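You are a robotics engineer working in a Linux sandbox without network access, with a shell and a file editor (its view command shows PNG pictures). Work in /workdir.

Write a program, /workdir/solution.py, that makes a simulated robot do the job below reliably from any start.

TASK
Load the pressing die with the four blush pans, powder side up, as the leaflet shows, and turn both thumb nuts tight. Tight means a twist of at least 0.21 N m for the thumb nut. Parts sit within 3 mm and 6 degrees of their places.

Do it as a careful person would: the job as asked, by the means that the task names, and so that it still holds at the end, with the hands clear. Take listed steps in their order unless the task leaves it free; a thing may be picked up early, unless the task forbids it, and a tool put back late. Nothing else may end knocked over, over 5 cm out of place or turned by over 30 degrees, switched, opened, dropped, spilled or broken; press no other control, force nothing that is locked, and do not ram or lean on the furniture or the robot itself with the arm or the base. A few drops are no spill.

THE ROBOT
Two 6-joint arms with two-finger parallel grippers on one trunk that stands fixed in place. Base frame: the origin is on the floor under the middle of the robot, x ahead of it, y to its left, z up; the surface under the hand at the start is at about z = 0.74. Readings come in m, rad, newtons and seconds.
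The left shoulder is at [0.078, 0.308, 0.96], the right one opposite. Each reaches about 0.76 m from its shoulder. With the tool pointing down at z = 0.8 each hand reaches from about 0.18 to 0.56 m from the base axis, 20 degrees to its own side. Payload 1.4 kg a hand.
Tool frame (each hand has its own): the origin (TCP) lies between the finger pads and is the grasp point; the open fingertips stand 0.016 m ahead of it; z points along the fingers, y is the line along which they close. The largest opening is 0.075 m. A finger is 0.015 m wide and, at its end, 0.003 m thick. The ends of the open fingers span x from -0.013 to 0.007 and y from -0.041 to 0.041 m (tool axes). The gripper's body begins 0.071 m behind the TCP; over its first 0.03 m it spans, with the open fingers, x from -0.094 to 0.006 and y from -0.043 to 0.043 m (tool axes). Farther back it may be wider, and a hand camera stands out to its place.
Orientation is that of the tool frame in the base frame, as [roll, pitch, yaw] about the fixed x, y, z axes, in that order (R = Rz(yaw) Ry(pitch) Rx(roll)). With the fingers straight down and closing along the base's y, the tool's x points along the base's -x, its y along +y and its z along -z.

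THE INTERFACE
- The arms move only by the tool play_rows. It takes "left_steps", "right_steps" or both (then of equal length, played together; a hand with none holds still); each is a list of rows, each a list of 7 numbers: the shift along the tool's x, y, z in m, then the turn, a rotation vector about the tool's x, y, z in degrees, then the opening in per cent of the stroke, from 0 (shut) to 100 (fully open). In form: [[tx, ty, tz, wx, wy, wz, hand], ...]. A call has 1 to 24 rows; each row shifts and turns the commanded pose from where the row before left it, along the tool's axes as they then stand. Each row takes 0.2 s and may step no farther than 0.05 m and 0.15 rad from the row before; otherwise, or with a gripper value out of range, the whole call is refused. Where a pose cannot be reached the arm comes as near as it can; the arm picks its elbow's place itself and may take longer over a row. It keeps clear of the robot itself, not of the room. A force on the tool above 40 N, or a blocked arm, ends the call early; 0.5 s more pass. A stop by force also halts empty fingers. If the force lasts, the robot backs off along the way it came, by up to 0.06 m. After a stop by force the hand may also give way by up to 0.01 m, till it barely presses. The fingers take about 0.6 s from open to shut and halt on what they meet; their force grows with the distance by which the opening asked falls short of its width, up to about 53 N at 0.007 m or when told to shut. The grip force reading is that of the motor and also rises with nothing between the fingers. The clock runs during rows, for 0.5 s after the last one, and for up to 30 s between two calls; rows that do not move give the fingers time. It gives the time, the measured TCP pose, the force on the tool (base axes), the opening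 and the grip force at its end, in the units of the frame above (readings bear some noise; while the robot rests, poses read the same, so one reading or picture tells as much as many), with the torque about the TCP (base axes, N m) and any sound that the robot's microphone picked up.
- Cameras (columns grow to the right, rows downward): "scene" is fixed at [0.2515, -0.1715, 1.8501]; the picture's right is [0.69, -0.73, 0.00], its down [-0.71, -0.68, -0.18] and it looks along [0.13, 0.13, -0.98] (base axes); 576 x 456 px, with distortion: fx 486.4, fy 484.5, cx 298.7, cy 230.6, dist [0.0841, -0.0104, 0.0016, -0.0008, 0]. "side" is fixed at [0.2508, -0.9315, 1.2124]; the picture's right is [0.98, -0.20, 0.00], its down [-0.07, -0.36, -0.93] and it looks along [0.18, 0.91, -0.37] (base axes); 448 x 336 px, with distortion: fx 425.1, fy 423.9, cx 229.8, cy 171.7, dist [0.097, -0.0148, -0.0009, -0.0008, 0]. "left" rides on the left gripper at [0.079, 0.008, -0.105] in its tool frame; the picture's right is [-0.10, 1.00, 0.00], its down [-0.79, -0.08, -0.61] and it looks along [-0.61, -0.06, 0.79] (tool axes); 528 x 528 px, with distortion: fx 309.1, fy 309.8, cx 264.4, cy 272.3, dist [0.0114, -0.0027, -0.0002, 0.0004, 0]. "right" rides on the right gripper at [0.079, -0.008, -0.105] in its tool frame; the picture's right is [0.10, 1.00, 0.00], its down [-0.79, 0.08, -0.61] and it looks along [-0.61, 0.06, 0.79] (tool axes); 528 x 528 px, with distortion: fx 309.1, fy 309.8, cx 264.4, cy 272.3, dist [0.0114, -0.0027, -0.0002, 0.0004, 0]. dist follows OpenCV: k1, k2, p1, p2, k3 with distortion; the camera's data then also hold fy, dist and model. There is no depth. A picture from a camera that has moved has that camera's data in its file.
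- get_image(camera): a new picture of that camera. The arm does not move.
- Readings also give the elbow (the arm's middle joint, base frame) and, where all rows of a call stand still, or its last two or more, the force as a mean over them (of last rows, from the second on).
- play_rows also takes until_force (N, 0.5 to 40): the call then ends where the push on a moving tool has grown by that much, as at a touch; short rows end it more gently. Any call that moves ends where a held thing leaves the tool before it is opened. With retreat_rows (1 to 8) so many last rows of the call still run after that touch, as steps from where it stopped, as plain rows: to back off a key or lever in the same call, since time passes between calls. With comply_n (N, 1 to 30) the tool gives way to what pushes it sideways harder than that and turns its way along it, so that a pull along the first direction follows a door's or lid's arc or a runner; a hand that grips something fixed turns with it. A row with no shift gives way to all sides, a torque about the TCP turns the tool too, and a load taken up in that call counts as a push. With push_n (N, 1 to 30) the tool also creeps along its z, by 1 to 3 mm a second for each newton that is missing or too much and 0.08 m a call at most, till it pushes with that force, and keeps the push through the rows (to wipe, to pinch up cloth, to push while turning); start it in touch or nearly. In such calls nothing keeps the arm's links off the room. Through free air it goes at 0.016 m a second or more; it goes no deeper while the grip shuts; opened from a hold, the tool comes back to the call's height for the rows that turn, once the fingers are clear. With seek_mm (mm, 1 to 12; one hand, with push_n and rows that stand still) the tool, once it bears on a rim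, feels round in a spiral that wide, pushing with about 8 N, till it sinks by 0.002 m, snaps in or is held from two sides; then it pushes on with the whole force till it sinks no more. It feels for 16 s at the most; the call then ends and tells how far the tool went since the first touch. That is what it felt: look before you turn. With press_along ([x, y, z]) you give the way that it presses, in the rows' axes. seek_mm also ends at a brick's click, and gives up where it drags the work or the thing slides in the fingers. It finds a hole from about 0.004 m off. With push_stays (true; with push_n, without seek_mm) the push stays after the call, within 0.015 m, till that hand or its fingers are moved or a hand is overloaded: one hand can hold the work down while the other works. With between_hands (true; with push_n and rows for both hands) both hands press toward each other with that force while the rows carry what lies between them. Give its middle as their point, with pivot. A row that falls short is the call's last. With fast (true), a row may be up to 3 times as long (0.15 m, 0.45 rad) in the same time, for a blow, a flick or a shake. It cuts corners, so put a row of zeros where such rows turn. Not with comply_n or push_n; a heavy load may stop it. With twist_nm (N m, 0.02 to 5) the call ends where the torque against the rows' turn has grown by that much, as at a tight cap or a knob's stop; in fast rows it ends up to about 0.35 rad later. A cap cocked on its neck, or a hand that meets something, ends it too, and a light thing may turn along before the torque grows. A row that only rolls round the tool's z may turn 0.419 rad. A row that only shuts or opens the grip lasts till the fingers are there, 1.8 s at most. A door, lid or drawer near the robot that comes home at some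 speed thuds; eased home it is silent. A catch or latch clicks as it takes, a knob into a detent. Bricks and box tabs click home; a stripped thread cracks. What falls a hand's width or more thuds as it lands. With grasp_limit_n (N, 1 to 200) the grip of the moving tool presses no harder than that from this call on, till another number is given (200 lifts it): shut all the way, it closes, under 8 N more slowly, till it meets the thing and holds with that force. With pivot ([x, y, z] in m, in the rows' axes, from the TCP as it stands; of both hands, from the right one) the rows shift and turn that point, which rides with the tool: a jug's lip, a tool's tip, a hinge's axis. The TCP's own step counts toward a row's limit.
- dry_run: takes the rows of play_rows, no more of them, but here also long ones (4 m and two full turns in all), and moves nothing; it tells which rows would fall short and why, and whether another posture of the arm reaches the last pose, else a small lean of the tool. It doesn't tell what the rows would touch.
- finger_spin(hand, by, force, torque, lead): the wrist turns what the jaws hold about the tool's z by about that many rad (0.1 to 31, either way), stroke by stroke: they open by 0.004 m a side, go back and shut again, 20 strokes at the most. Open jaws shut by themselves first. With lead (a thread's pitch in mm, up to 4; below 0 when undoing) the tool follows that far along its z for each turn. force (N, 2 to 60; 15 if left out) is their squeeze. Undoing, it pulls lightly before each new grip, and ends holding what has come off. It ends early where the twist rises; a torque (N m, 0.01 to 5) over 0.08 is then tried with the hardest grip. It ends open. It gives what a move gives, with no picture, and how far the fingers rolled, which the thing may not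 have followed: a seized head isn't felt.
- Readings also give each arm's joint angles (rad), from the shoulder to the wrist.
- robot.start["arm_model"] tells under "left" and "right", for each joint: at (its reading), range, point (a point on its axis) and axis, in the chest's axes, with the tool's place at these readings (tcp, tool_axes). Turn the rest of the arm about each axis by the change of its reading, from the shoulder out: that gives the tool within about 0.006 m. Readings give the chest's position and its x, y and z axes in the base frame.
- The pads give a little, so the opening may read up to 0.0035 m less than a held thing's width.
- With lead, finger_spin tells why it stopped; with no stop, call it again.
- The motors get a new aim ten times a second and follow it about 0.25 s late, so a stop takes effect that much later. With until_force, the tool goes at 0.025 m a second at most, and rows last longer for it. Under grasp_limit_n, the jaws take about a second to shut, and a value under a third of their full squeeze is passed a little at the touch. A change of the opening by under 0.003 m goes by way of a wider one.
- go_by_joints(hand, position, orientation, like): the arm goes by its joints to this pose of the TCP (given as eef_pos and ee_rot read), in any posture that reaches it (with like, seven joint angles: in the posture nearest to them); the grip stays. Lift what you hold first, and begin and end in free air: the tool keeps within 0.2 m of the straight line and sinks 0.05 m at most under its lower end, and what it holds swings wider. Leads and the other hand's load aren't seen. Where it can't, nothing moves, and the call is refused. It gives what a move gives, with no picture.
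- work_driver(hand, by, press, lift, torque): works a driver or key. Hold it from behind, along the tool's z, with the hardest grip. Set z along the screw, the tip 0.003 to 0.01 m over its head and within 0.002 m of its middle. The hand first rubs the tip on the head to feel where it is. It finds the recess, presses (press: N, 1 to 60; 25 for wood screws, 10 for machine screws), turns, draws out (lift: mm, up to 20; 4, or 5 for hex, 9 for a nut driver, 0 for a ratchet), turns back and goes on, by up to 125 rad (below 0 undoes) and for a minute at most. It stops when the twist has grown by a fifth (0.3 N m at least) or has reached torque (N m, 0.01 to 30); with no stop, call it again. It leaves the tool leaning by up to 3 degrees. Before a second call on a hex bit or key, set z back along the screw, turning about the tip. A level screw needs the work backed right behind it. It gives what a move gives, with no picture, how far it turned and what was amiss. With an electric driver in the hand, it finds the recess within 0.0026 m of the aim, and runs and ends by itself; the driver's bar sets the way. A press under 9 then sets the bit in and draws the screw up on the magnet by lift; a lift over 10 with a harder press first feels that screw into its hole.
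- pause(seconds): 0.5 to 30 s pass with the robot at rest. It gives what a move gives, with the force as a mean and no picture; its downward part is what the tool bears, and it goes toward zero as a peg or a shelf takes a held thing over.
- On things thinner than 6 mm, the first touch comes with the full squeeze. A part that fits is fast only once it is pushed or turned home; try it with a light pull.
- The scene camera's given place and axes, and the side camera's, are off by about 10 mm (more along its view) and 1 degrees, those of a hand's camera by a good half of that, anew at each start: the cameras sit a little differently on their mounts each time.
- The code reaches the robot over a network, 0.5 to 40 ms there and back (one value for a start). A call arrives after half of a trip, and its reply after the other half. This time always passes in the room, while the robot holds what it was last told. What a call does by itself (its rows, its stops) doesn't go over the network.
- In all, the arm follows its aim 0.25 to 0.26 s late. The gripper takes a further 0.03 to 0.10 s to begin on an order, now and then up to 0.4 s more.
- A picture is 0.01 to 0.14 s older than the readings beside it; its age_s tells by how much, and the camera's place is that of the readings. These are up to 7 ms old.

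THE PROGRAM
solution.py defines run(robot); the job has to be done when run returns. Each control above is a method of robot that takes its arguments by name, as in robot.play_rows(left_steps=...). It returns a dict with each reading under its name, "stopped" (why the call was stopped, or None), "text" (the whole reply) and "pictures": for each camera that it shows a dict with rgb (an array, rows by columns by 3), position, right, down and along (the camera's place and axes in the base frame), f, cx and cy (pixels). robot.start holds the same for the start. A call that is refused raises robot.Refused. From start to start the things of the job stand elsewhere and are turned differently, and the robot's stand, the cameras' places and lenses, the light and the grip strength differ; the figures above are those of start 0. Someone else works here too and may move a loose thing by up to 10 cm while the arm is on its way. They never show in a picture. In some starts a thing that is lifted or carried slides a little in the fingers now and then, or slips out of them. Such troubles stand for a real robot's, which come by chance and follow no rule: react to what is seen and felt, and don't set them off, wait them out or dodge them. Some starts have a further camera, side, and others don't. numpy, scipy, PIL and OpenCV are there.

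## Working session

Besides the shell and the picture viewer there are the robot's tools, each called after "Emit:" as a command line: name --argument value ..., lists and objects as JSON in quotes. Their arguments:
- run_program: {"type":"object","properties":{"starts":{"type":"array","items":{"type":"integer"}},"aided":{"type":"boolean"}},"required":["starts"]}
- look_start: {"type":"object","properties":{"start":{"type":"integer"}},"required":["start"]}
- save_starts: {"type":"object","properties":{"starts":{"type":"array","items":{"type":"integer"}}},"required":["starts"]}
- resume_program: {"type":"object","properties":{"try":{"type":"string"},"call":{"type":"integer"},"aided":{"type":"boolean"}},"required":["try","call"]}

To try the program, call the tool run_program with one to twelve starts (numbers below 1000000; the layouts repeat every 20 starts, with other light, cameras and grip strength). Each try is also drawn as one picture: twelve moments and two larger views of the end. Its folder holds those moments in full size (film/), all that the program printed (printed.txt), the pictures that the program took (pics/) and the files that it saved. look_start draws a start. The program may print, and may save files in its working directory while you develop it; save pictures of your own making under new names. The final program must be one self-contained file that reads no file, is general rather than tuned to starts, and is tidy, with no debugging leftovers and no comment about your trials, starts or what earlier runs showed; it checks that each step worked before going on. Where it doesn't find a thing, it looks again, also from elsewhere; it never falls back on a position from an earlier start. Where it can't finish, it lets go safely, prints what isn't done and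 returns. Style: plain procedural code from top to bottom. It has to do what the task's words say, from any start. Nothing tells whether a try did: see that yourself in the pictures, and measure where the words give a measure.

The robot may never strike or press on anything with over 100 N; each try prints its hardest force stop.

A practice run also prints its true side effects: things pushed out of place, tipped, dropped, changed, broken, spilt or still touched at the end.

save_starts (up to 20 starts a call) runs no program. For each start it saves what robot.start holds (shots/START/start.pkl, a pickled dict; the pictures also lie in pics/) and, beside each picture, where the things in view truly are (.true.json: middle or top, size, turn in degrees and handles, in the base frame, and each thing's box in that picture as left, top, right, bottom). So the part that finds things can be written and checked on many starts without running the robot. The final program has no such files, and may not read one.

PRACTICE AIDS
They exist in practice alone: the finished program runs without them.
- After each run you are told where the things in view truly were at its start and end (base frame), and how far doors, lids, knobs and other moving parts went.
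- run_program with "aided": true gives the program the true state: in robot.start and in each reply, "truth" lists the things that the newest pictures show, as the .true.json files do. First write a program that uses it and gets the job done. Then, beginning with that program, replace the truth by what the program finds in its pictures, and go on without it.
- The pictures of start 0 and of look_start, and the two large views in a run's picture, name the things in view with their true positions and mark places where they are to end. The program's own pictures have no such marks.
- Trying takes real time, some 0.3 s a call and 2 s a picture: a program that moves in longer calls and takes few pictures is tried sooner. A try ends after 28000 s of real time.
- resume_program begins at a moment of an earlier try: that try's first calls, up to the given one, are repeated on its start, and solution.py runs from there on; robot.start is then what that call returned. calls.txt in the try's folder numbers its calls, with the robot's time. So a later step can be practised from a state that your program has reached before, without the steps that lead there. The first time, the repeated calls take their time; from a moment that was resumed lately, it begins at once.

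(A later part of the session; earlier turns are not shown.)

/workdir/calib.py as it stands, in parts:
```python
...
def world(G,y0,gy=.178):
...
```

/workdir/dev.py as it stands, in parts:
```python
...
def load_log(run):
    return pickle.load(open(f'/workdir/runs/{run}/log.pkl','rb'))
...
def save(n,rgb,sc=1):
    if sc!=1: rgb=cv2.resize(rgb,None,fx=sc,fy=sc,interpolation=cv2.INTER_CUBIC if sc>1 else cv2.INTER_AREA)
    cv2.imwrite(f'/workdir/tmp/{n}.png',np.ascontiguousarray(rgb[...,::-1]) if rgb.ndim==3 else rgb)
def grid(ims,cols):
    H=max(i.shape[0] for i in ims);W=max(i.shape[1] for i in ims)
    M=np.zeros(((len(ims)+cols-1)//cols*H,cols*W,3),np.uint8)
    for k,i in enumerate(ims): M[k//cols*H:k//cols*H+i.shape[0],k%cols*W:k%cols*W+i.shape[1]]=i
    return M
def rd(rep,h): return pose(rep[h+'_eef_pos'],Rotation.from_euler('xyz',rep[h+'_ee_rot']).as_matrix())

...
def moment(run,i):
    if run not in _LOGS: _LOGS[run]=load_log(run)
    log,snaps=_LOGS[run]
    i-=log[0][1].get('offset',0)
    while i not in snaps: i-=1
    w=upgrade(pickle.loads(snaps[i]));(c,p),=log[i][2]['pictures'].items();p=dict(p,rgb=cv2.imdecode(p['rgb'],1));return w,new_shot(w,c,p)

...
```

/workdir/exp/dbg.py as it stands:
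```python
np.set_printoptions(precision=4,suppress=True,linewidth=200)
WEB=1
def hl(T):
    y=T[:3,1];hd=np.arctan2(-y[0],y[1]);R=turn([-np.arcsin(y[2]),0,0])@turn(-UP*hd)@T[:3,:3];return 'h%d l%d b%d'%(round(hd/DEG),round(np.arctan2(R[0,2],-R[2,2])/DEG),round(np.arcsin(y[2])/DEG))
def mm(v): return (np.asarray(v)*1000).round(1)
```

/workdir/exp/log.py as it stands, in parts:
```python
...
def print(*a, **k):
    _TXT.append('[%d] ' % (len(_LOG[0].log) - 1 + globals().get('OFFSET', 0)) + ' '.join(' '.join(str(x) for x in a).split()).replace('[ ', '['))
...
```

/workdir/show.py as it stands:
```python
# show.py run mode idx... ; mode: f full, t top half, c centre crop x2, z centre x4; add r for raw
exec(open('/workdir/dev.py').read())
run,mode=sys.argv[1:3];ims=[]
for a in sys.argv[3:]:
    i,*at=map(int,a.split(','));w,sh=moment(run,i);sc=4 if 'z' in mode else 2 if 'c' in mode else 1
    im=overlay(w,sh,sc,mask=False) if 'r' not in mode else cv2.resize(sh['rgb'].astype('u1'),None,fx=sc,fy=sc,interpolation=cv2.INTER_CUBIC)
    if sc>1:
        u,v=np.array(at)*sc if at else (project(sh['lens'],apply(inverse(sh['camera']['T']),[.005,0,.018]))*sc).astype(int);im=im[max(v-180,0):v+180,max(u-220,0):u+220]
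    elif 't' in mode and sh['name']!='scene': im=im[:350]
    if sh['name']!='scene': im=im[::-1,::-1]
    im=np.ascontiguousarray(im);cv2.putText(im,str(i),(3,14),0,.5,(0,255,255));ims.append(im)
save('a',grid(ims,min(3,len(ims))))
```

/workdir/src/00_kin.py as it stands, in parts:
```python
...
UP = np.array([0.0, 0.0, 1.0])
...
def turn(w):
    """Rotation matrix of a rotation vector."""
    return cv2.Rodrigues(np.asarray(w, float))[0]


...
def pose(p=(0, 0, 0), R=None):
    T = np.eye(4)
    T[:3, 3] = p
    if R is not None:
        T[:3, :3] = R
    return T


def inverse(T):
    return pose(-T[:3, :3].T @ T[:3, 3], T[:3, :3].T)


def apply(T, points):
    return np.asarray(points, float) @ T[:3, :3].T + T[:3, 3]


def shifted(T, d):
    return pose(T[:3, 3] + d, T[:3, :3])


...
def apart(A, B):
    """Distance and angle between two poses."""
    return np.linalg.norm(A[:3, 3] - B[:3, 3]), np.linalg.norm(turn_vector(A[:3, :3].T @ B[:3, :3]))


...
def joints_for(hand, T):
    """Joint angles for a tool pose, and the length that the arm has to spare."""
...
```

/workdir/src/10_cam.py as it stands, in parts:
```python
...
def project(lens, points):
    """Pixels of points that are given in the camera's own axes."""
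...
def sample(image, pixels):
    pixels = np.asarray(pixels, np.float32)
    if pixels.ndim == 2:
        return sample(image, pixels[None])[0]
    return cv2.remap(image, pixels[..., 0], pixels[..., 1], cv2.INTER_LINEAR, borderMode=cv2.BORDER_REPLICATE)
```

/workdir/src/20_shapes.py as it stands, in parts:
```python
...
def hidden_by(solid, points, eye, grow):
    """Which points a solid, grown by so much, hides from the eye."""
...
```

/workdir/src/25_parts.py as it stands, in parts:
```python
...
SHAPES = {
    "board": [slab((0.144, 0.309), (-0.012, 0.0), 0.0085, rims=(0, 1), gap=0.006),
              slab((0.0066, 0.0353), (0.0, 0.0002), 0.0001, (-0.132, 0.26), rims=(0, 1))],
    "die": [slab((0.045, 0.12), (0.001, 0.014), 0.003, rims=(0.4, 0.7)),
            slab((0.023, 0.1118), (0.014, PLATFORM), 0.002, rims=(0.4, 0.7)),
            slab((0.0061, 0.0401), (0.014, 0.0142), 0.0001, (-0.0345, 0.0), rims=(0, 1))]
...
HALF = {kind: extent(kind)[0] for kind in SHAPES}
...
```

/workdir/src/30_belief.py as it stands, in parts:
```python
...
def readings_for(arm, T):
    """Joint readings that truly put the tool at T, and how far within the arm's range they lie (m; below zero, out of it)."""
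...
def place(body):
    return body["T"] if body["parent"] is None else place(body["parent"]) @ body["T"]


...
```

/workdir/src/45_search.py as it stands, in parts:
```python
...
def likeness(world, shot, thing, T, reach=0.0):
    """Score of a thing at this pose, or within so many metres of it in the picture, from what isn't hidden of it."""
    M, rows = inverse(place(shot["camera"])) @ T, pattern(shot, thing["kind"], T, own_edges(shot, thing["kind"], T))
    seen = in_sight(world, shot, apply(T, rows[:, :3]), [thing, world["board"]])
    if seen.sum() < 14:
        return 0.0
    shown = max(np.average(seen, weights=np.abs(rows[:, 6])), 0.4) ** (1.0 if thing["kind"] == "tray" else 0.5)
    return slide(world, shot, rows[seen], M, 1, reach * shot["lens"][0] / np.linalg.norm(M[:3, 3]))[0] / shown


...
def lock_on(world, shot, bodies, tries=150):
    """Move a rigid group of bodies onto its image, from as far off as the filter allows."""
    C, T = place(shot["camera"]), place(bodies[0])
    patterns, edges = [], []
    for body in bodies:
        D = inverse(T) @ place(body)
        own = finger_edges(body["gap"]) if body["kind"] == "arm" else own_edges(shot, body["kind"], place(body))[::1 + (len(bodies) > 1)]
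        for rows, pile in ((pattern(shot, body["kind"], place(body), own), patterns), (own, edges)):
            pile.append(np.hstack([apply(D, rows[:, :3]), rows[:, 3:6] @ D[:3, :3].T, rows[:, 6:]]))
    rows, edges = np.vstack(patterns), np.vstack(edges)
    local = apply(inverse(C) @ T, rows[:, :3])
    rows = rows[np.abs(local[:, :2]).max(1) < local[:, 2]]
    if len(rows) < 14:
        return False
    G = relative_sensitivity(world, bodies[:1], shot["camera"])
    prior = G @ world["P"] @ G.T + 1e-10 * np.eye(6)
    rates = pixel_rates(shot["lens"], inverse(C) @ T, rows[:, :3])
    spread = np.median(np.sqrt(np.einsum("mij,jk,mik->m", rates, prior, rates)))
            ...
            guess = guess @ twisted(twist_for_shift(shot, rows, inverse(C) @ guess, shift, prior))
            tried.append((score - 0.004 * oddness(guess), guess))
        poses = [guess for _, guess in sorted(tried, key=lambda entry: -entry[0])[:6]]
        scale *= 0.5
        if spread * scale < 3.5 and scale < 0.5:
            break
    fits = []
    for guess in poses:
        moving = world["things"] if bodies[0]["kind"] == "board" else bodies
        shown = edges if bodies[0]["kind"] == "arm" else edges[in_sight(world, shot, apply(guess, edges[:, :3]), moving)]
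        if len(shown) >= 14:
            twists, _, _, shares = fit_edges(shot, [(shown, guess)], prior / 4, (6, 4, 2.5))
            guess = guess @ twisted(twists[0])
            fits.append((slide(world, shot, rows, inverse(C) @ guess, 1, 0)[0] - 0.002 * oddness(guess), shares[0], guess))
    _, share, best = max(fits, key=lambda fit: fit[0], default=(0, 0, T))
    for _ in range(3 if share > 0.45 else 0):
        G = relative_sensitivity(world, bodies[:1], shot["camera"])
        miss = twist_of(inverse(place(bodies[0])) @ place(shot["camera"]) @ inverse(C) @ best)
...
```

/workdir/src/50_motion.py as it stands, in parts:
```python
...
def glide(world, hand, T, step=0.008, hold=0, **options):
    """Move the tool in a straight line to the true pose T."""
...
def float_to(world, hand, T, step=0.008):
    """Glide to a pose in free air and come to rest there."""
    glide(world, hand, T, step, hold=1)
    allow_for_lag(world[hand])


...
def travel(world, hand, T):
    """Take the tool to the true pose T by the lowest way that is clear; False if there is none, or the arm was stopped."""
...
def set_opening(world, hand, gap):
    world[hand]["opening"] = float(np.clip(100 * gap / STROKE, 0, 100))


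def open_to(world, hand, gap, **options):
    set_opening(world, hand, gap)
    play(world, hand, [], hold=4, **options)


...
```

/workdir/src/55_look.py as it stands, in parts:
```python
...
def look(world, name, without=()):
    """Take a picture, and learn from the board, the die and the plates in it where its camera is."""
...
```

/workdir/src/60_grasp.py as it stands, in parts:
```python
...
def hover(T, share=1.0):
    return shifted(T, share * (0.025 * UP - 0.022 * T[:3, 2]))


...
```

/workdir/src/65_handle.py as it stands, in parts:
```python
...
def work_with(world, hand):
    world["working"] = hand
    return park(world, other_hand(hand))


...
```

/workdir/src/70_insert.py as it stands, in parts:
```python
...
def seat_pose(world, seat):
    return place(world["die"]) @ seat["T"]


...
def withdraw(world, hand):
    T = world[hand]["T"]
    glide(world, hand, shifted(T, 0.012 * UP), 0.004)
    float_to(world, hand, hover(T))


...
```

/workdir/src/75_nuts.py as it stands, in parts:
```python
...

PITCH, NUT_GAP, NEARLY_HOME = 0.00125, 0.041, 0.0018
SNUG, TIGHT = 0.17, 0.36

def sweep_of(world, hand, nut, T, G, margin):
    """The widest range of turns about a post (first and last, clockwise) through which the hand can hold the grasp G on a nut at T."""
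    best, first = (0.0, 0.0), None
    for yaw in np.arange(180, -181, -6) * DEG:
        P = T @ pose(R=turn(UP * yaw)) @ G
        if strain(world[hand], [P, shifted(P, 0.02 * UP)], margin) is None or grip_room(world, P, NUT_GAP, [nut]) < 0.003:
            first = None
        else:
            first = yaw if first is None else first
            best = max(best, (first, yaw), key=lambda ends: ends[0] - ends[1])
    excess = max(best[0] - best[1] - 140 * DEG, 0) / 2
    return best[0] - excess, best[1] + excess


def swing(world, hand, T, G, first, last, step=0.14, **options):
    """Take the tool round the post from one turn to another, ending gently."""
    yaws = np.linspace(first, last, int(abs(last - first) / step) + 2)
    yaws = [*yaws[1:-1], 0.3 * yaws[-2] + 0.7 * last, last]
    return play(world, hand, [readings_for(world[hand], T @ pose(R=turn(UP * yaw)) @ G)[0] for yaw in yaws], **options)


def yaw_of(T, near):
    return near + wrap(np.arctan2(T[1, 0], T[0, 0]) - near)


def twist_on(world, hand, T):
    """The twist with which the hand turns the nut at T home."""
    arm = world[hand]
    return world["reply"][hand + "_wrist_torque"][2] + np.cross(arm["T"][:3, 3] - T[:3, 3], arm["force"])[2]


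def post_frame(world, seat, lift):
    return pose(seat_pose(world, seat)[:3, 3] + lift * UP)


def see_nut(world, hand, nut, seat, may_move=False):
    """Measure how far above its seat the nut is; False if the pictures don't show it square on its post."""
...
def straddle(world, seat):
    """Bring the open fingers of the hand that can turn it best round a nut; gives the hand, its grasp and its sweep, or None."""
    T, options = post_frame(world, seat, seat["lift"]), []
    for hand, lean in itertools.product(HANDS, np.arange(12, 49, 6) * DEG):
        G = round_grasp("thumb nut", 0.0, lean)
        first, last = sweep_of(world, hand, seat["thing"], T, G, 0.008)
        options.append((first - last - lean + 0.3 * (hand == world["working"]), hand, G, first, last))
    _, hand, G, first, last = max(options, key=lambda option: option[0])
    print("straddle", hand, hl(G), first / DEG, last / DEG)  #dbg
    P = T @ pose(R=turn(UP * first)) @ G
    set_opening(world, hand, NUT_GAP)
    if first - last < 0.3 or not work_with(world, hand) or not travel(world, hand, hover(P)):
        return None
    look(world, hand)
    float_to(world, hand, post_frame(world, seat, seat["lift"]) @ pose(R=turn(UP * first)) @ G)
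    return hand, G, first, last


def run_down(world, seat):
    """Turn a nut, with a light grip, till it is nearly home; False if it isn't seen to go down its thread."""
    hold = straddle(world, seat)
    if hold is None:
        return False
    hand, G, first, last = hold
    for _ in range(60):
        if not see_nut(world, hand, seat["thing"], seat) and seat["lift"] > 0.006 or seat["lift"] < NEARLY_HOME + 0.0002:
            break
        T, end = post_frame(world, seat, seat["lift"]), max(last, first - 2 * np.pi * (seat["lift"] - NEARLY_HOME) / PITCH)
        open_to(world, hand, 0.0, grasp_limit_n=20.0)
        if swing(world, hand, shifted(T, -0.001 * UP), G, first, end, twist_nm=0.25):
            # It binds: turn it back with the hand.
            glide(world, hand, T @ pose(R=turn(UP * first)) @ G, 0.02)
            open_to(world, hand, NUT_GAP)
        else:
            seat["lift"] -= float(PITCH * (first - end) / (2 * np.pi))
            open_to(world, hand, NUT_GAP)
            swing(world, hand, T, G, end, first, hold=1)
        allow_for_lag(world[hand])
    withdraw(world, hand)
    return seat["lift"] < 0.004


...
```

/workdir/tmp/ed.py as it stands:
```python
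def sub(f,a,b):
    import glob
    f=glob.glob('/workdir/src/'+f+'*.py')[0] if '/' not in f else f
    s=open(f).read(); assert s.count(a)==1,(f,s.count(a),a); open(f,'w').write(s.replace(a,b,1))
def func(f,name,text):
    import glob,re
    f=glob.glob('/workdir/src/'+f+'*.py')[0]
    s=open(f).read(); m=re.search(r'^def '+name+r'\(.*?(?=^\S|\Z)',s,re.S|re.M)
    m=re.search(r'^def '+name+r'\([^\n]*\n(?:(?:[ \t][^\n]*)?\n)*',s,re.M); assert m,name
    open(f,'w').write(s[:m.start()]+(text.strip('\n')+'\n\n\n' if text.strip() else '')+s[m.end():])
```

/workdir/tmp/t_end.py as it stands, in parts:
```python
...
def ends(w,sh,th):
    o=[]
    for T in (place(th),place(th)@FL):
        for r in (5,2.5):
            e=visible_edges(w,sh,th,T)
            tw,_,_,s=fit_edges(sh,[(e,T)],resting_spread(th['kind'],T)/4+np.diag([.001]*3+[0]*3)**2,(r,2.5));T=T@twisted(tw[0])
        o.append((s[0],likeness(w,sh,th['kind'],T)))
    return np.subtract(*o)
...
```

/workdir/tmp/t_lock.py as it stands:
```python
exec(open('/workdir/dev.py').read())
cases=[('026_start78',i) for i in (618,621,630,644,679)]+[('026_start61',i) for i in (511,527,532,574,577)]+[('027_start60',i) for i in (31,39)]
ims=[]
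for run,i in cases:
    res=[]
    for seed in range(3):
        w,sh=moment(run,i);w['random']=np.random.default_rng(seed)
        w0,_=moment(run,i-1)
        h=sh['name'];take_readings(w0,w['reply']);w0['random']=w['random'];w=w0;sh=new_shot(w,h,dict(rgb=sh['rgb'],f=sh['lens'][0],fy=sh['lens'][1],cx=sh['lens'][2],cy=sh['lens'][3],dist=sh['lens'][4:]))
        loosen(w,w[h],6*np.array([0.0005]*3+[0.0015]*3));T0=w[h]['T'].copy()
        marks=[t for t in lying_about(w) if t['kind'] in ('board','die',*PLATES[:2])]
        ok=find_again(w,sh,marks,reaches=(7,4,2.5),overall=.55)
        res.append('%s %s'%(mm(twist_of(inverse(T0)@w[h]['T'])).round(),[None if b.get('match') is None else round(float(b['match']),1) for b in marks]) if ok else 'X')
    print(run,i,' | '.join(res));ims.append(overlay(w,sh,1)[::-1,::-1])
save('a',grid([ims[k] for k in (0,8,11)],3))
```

View /workdir/tmp/a.png

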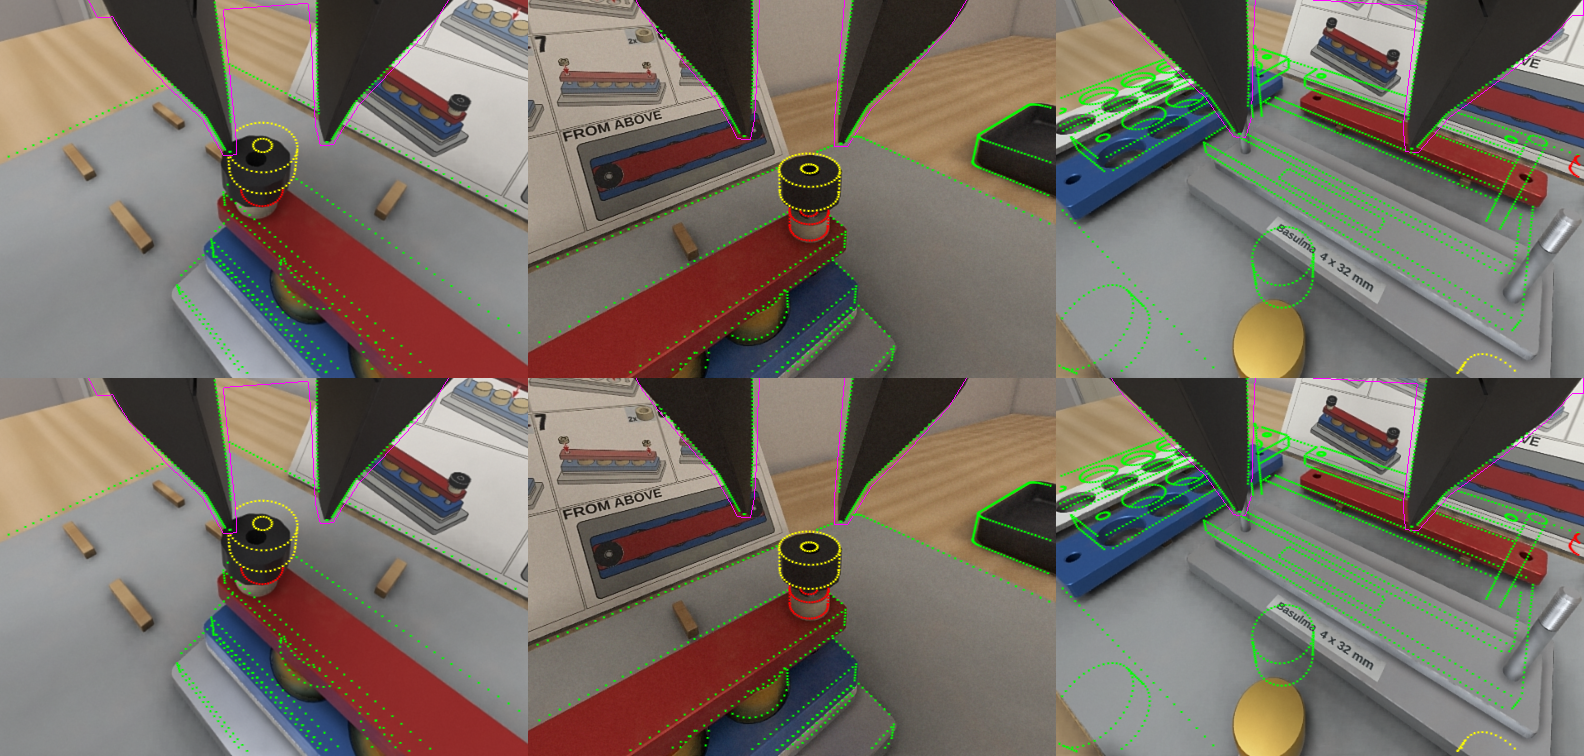

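```bash
cd /workdir && export OMP_NUM_THREADS=1 && python3 - <<'E'
exec(open('tmp/ed.py').read())
func('40','in_sight','''
def unhidden(world, eye, points, without):
    """Which points of the base frame no thing hides from the eye."""
    starts = points + 0.003 * (eye - points) / np.linalg.norm(eye - points, axis=1)[:, None]
    seen = np.ones(len(points), bool)
    for other in world["things"]:
        if other["known"] and not any(other is body for body in without) and seen.any():
            back = inverse(place(other))
            for solid in SHAPES[other["kind"]]:
                if solid["z"][1] - solid["z"][0] > 0.001:
                    grow = -0.001 if other["kind"] == "board" else 0.0005
                    seen[seen] = ~hidden_by(solid, apply(back, starts[seen]), apply(back, eye), grow)
    return seen


def in_sight(world, shot, points, without=()):
    """Which points of the base frame the picture shows."""
    C = place(shot["camera"])
    local = apply(inverse(C), points)
    pixels = project(shot["lens"], local).astype(int)
    seen = (local[:, 2] > 0.03) & (pixels > 3).all(1) & (pixels < np.array(shot["robot"].shape[::-1]) - 4).all(1)
    seen[seen] = shot["robot"][pixels[seen, 1], pixels[seen, 0]] > local[seen, 2] + 0.01
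    seen[seen] = unhidden(world, C[:3, 3], points[seen], without)
    return seen
''')
sub('45','''(own, edges)):
''','''(own, edges)):
            rows = rows[unhidden(world, C[:3, 3], apply(place(body), rows[:, :3]), [body, world["board"]])]
''')
sub('45','''        moving = world["things"] if bodies[0]["kind"] == "board" else bodies
''','')
sub('45','apply(guess, edges[:, :3]), moving)]','apply(guess, edges[:, :3]), world["things"])]')
E
python3 tmp/t_lock.py | cut -c1-140
```

```text
026_start78 618 [-4. -4. -6.  5. -8. -4.] [1.0, 0.7, 1.0, 0.8] | [-4. -4. -6.  4. -8. -4.] [1.0, 0.7, 1.0, 0.8] | [-4. -4. -6.  5. -8. -4.] 
026_start78 621 [-4. -4. -6.  5. -7. -5.] [1.0, 0.7, 1.0, 0.9] | [-4. -4. -6.  5. -8. -5.] [1.0, 0.7, 1.0, 0.9] | [-4. -4. -6.  5. -7. -5.] 
026_start78 630 [ -4.  -0.  -3.   4. -10.  -7.] [1.0, 0.6, 0.9, 0.7] | [ -3.  -1.  -5.   2. -12.  -8.] [1.0, 0.5, 0.9, 0.7] | [ -3.  -1.  -5
026_start78 644 [ -3.  -0.  -4.   1. -13.  -8.] [1.0, 0.5, 1.0, 0.7] | [ -3.  -0.  -4.   0. -13.  -8.] [1.0, 0.5, 1.0, 0.7] | [ -3.  -0.  -4
026_start78 679 [-4.  0. -4.  7. -6. -6.] [1.0, 0.6, 1.0, 0.7] | [-4.  0. -4.  7. -7. -6.] [1.0, 0.6, 1.0, 0.7] | [-4.  0. -4.  7. -6. -6.] 
026_start61 511 [ 1. -1. -2.  2.  4.  2.] [1.0, 0.9, 1.0, 0.9] | [ 1. -1. -2.  2.  4.  2.] [1.0, 0.9, 1.0, 0.9] | [ 1. -1. -2.  1.  4.  2.] 
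026_start61 527 [ 3. -3.  2.  2. -1.  1.] [1.0, 0.7, 0.8, 0.9] | [ 3. -3.  2.  2. -1.  1.] [1.0, 0.7, 0.8, 0.9] | [ 3. -3.  2.  2. -1.  1.] 
026_start61 532 [-4.  2. -3.  3. -1.  1.] [1.0, 0.7, 0.9, 1.0] | [-5.  2. -2.  2.  0.  1.] [1.0, 0.7, 0.9, 1.0] | [-4.  2. -3.  3. -1.  1.] 
026_start61 574 [-1.  0.  1. -5. -3.  4.] [1.0, 0.8, 0.7, 0.6] | [-1. -1.  4. -8. -6.  7.] [1.0, 0.8, 0.7, 0.8] | [-1. -1.  4. -8. -6.  7.] 
026_start61 577 [ -2.  -1.   4. -10.  -4.   6.] [1.0, 0.7, 0.7, 0.8] | [ -1.  -1.   4. -10.  -5.   6.] [1.0, 0.7, 0.7, 0.8] | [ -2.  -1.   4
027_start60 31 X | X | X
027_start60 39 X | X | X
```

```bash
cd /workdir && export OMP_NUM_THREADS=1 && cat > tmp/a1.py <<'E'
exec(open('/workdir/dev.py').read())
log,_=load_log('026_start78');w,sh=moment('026_start78',609);a=w['left'];print(mm(a['errors'][:6]),mm(a['errors'][12:18]))
for i in list(range(606,632)):
    n,k,rep=log[i]
    if n=='play_rows':
        q,sp=joints_for('left',rd(rep,'left'));print(i,len(k['left_steps']),mm(rep['left_eef_pos']).round(),q.round(2),np.array(rep['left_joint angles'])[[1,3,4,5,6]].round(2),mm(sp),np.round(rep['left_wrist_force']),[l[:50] for l in rep["text"].split("\n") if 'short' in l or 'reach' in l])
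E
python3 tmp/a1.py
```

```text
[ 3.8 14.4 -7.2 78.9  6.2 26.4] [ 15.9   0.9  -3.4   0.7 -21.8  -1.6]
606 21 [537. 126. 906.] [0.33 1.   0.61 1.39 1.75 1.16] [1.   0.61 1.38 1.75 1.16] 8.7 [ 1. -0. -0.] []
608 7 [536. 131. 868.] [0.32 0.97 0.82 1.22 1.75 1.15] [0.97 0.82 1.22 1.74 1.15] 21.5 [-1.  0. 15.] []
610 4 [539. 128. 869.] [0.32 0.98 0.8  1.21 1.74 1.15] [0.98 0.81 1.21 1.74 1.15] 20.3 [-2. -0. 13.] []
611 2 [538. 128. 868.] [0.32 0.95 0.86 1.16 1.73 1.11] [0.96 0.86 1.16 1.73 1.11] 24.6 [-2. -0. 22.] []
612 24 [539. 130. 868.] [ 0.33  0.93  0.92  1.02  1.48 -0.26] [ 0.93  0.92  1.02  1.48 -0.26] 29.3 [-3. -1. 20.] []
613 18 [541. 137. 867.] [ 0.34  0.98  0.81  1.23  1.37 -1.24] [ 0.98  0.81  1.22  1.37 -1.24] 20.7 [-4.  0. 20.] []
614 4 [533. 138. 867.] [ 0.34  0.96  0.85  1.23  1.36 -1.24] [ 0.96  0.84  1.23  1.36 -1.24] 23.4 [-4. -2. 24.] []
615 20 [556. 129. 870.] [0.32 0.96 0.84 1.12 1.78 1.14] [0.96 0.84 1.12 1.78 1.14] 23.1 [ 0.  0. 19.] []
617 2 [556. 129. 870.] [0.32 0.96 0.84 1.12 1.78 1.14] [0.96 0.84 1.12 1.78 1.14] 23.1 [ 1.  1. 19.] []
620 2 [556. 129. 870.] [0.32 0.96 0.84 1.12 1.78 1.14] [0.96 0.84 1.12 1.78 1.14] 23.1 [-0. -1. 19.] []
622 4 [546. 136. 868.] [0.32 0.97 0.84 1.17 1.79 1.14] [0.97 0.83 1.17 1.79 1.14] 22.7 [ 0.  2. 22.] []
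623 2 [547. 137. 867.] [0.31 0.98 0.82 1.17 1.76 1.08] [0.98 0.82 1.17 1.76 1.08] 21.5 [-2.  4. 21.] []
624 24 [555. 130. 868.] [ 0.33  0.97  0.85  1.01  1.51 -0.28] [ 0.96  0.85  1.01  1.51 -0.28] 23.5 [-2.  1. 19.] []
625 18 [554. 129. 868.] [ 0.35  0.98  0.81  1.17  1.38 -1.26] [ 0.98  0.82  1.16  1.38 -1.26] 20.8 [-2. -1. 20.] []
626 4 [565. 126. 875.] [ 0.35  0.97  0.81  1.12  1.38 -1.26] [ 0.96  0.82  1.12  1.38 -1.26] 21.1 [ 4. -1.  2.] ['left hand out of reach, approached as far as the a']
627 21 [531. 141. 866.] [0.32 0.87 1.03 1.07 1.79 1.13] [0.87 1.03 1.07 1.78 1.13] 39.4 [-7.  5. 21.] []
629 2 [531. 141. 866.] [0.32 0.87 1.03 1.07 1.79 1.13] [0.87 1.03 1.07 1.78 1.13] 39.2 [-6.  5. 21.] []
631 4 [538. 135. 866.] [0.32 0.86 1.04 1.03 1.78 1.15] [0.86 1.04 1.02 1.78 1.15] 41.0 [-2.  1. 21.] []
```

```bash
cd /workdir && export OMP_NUM_THREADS=1 && cat > tmp/a1.py <<'E'
exec(open('/workdir/dev.py').read())
log,snaps=load_log('026_start78')
for i in sorted(snaps):
    if 590<i<760 and log[i-1][0]!='get_image' and len(log[i-1][1].get('left_steps',[]))>2:
        w=pickle.loads(snaps[i]);a=w['left'];print(i,'aim',mm(a['aim'][:3,3]).round(),'read',mm(a['read'][:3,3]).round(),'T',mm(a['T'][:3,3]).round(),a['force'].round(),mm(a['gap']))
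print([(i,mm(log[i][2]['left_finger_gap'])) for i in range(606,640) if log[i][0]=='play_rows'])
print(mm(seat_pose(w,w['seats'][-2])[:3,3]))
E
python3 tmp/a1.py | sed 's/np.float64//g'; python3 show.py 026_start78 fr 607 609 630
```

```text
607 aim [539. 126. 906.] read [537. 126. 906.] T [534. 131. 902.] [0. 0. 0.] 40.3
609 aim [541. 130. 864.] read [536. 131. 868.] T [534. 135. 866.] [-1.  0. 15.] 40.0
616 aim [544. 128. 858.] read [556. 129. 870.] T [554. 134. 864.] [ 0.  0. 19.] 40.3
628 aim [545. 128. 859.] read [531. 141. 866.] T [529. 146. 861.] [-7.  5. 21.] 40.0
642 aim [544. 128. 858.] read [531. 140. 866.] T [529. 146. 861.] [-4.  4. 22.] 40.3
656 aim [544. 128. 858.] read [535. 139. 868.] T [535. 146. 866.] [-2.  4. 22.] 39.7
663 aim [544. 128. 857.] read [530. 140. 868.] T [530. 147. 866.] [-5.  4. 23.] 40.3
670 aim [544. 128. 857.] read [533. 135. 868.] T [533. 141. 866.] [-4.  4. 20.] 40.0
677 aim [544. 128. 857.] read [533. 133. 868.] T [531. 138. 864.] [-4.  5. 24.] 40.3
729 aim [542. 124. 904.] read [543. 124. 904.] T [540. 129. 898.] [-2.  1. -1.] 40.3
731 aim [543. 128. 859.] read [541. 128. 858.] T [538. 133. 853.] [ 2. -1.  0.] 40.3
[(606, (40.3)), (608, (40.0)), (610, (0.0)), (611, (0.0)), (612, (0.0)), (613, (0.0)), (614, (39.7)), (615, (40.3)), (617, (40.3)), (620, (40.3)), (622, (0.0)), (623, (0.0)), (624, (0.0)), (625, (0.0)), (626, (40.6)), (627, (40.0)), (629, (40.3)), (631, (9.9)), (632, (9.9)), (633, (9.9)), (634, (0.0)), (635, (0.0)), (636, (0.0)), (637, (0.0)), (638, (0.0)), (639, (0.0))]
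[545.7 136.1 840.3]
```

View /workdir/tmp/a.png

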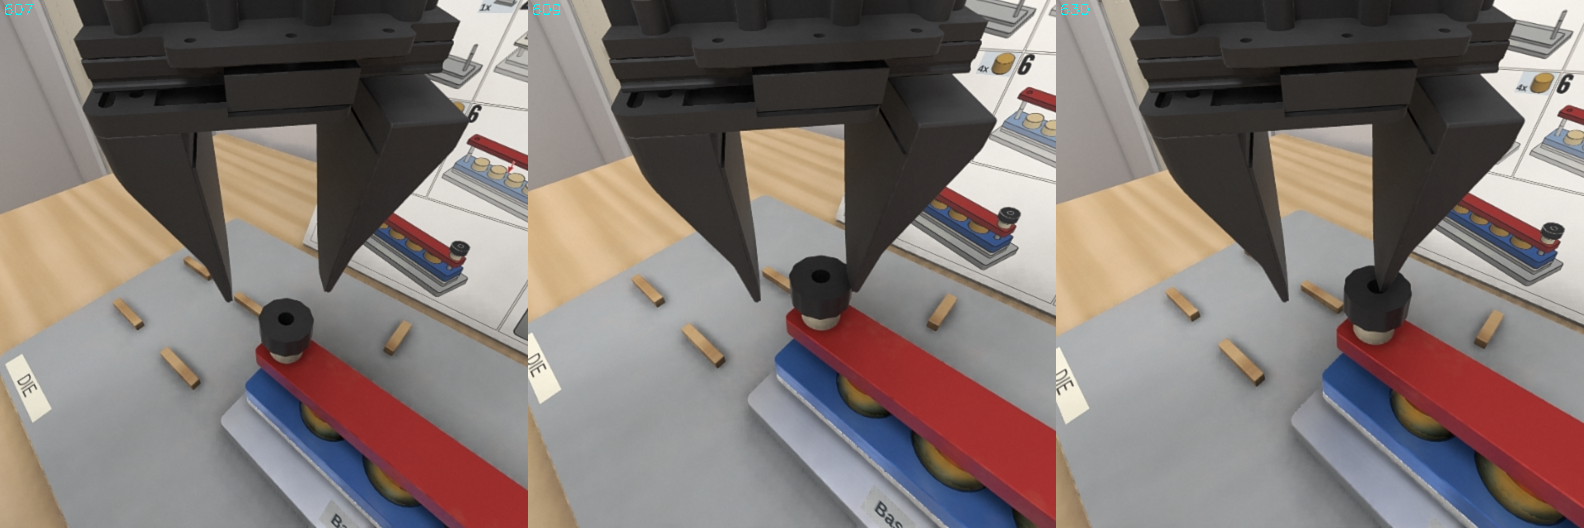

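```bash
cd /workdir && export OMP_NUM_THREADS=1 && python3 - <<'E'
exec(open('tmp/ed.py').read())
sub('75','0.00125, 0.041, 0.0018','0.00125, 0.048, 0.0018')
sub('75','''def sweep_of(''','''def round_post(T, yaw, G):
    """The tool pose of the grasp G on a nut at T, turned by this angle."""
    return T @ pose(R=turn(UP * yaw)) @ G


def sweep_of(''')
sub('75','''        P = T @ pose(R=turn(UP * yaw)) @ G
''','''        P = round_post(T, yaw, G)
''')
sub('75','readings_for(world[hand], T @ pose(R=turn(UP * yaw)) @ G)','readings_for(world[hand], round_post(T, yaw, G))')
sub('75','''    P = T @ pose(R=turn(UP * first)) @ G
    set_opening(world, hand, NUT_GAP)
    if first - last < 0.3 or not work_with(world, hand) or not travel(world, hand, hover(P)):
        return None
    look(world, hand)
    float_to(world, hand, post_frame(world, seat, seat["lift"]) @ pose(R=turn(UP * first)) @ G)
    return hand, G, first, last
''','''    set_opening(world, hand, NUT_GAP)
    if first - last < 0.3 or not work_with(world, hand) or not travel(world, hand, hover(round_post(T, first, G), 0.7)):
        return None
    come_down(world, hand, seat, G, first)
    return hand, G, first, last


def come_down(world, hand, seat, G, yaw):
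    look(world, hand)
    float_to(world, hand, round_post(post_frame(world, seat, seat["lift"]), yaw, G), 0.005)


def grip_nut(world, hand, seat, G, yaw, squeeze):
    """Shut the fingers on a nut; where they miss it or ride on its top, they come down on it anew. False if they can't grip it."""
    arm = world[hand]
    for _ in range(3):
        P = round_post(post_frame(world, seat, seat["lift"]), yaw, G)
        if apart(arm["T"], P)[0] < 0.006:
            open_to(world, hand, 0.0, grasp_limit_n=squeeze)
            if abs(arm["gap"] - 2 * HALF["thumb nut"][0]) < 0.005:
                return True
        print("nut missed", mm((arm["T"] - P)[:3, 3]), mm(arm["gap"]))  #dbg
        open_to(world, hand, NUT_GAP)
        float_to(world, hand, shifted(arm["T"], 0.015 * UP))
        float_to(world, hand, hover(P, 0.6))
        come_down(world, hand, seat, G, yaw)
    return False
''')
sub('75','''            break
        T, end = post_frame(world, seat, seat["lift"]), max(last, first - 2 * np.pi * (seat["lift"] - NEARLY_HOME) / PITCH)
        open_to(world, hand, 0.0, grasp_limit_n=20.0)
''','''            break
        if not grip_nut(world, hand, seat, G, first, 20.0):
            break
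        T, end = post_frame(world, seat, seat["lift"]), max(last, first - 2 * np.pi * (seat["lift"] - NEARLY_HOME) / PITCH)
''')
sub('75','glide(world, hand, T @ pose(R=turn(UP * first)) @ G, 0.02)','glide(world, hand, round_post(T, first, G), 0.02)')
func('75','tighten','''
def stroke(world, hand, seat, G, first, last, twist):
    """Turn the gripped nut, in small steps once it bears, till it holds against this twist; gives the turn at which the hand ends."""
    T, yaw, felt, free = post_frame(world, seat, seat["lift"]), first, 0.0, twist <= SNUG
    while yaw > last + 0.01 and seat["twist"] < twist:
        if free and yaw < first and felt < 0.11:
            free = not swing(world, hand, T, G, yaw, last, 0.06, twist_nm=0.25)
            yaw = last if free else yaw_of(world[hand]["T"] @ inverse(G), yaw)
        else:
            step = 0.04 if felt > 0.11 or yaw == first else 0.1
            swing(world, hand, T, G, yaw, yaw - step)
            yaw, free = yaw - step, free and felt < 0.11
        felt, before = twist_on(world, hand, T), felt
        seat["twist"] = min(felt, before)
        print(" t %.2f" % felt)  #dbg
    return yaw


def tighten(world, seat, twist, back_off=0.0):
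    """Turn a nut on till it holds against this twist, then back by an angle; notes the twist that it holds."""
    hold = straddle(world, seat)
    if hold is None:
        return
    hand, G, first, last = hold
    seat["twist"], yaw = 0.0, first
    for _ in range(int(18 / (first - last)) + 1):
        see_nut(world, hand, seat["thing"], seat)
        if not grip_nut(world, hand, seat, G, first, 200.0):
            break
        yaw = stroke(world, hand, seat, G, first, last, twist)
        if seat["twist"] >= twist:
            break
        open_to(world, hand, NUT_GAP)
        swing(world, hand, post_frame(world, seat, seat["lift"]), G, yaw, first, hold=1)
    print("tightened", round(seat["twist"], 2), mm(seat["lift"]))  #dbg
    if back_off and seat["twist"] >= twist:
        T, seat["twist"] = post_frame(world, seat, seat["lift"]), 0.0
        while back_off > 0.01:
            if yaw > first - 0.01:
                open_to(world, hand, NUT_GAP)
                swing(world, hand, T, G, first, last, hold=1)
                if not grip_nut(world, hand, seat, G, last, 200.0):
                    break
                yaw = last
            step = min(back_off, first - yaw)
            swing(world, hand, T, G, yaw, yaw + step)
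            yaw, back_off = yaw + step, back_off - step
    open_to(world, hand, NUT_GAP)
    withdraw(world, hand)
''')
E
sed -n '/^def straddle/,$p' src/75_nuts.py | head -30
```

```text
def straddle(world, seat):
    """Bring the open fingers of the hand that can turn it best round a nut; gives the hand, its grasp and its sweep, or None."""
    T, options = post_frame(world, seat, seat["lift"]), []
    for hand, lean in itertools.product(HANDS, np.arange(12, 49, 6) * DEG):
        G = round_grasp("thumb nut", 0.0, lean)
        first, last = sweep_of(world, hand, seat["thing"], T, G, 0.008)
        options.append((first - last - lean + 0.3 * (hand == world["working"]), hand, G, first, last))
    _, hand, G, first, last = max(options, key=lambda option: option[0])
    print("straddle", hand, hl(G), first / DEG, last / DEG)  #dbg
    set_opening(world, hand, NUT_GAP)
    if first - last < 0.3 or not work_with(world, hand) or not travel(world, hand, hover(round_post(T, first, G), 0.7)):
        return None
    come_down(world, hand, seat, G, first)
    return hand, G, first, last


def come_down(world, hand, seat, G, yaw):
    look(world, hand)
    float_to(world, hand, round_post(post_frame(world, seat, seat["lift"]), yaw, G), 0.005)


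def grip_nut(world, hand, seat, G, yaw, squeeze):
    """Shut the fingers on a nut; where they miss it or ride on its top, they come down on it anew. False if they can't grip it."""
    arm = world[hand]
    for _ in range(3):
        P = round_post(post_frame(world, seat, seat["lift"]), yaw, G)
        if apart(arm["T"], P)[0] < 0.006:
            open_to(world, hand, 0.0, grasp_limit_n=squeeze)
            if abs(arm["gap"] - 2 * HALF["thumb nut"][0]) < 0.005:
                return True
```

```bash
cd /workdir && export OMP_NUM_THREADS=1 && cat > tmp/a1.py <<'E'
exec(open('/workdir/dev.py').read())
ims=[]
for run in ('026_start78',):
    log,snaps=load_log(run);xs,ys=np.arange(-.1,.14,.0005),np.arange(-.1,.31,.0005);acc=[]
    for i in sorted(snaps):
        if 330<i<600 and (i<395 or i%5==0):
            w,sh=moment(run,i);pts=np.stack(np.broadcast_arrays(xs[:,None],ys,.008),-1)
            loc=apply(inverse(place(sh['camera']))@place(w['board']),pts);px=project(sh['lens'],loc)
            seen=(loc[...,2]>.03)&(sample(np.pad(sh['robot'][1:-1,1:-1],1),px)>8)&(np.linalg.norm(loc,axis=-1)<.33)
            acc.append(np.where(seen[...,None],sample(sh['rgb'],px),np.nan))
    im=np.nan_to_num(np.nanmedian(acc,0)).astype('u1')
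    for x in np.arange(-.1,.14,.02): cv2.putText(im,'%d'%round(x*1000),(0,int((x+.1)/.0005)+4),0,.35,(0,0,255));im[int(round((x+.1)/.0005)),::4]=(0,0,255)
    for y in np.arange(-.1,.31,.02): cv2.putText(im,'%d'%round(y*1000),(int((y+.1)/.0005)-8,20),0,.35,(0,0,255));im[::4,int(round((y+.1)/.0005))]=(0,0,255)
    ims.append(im)
save('a',grid(ims,1),1.4)
E
python3 tmp/a1.py 2>&1 | grep -v Warn
```

```text
  im=np.nan_to_num(np.nanmedian(acc,0)).astype('u1')
```

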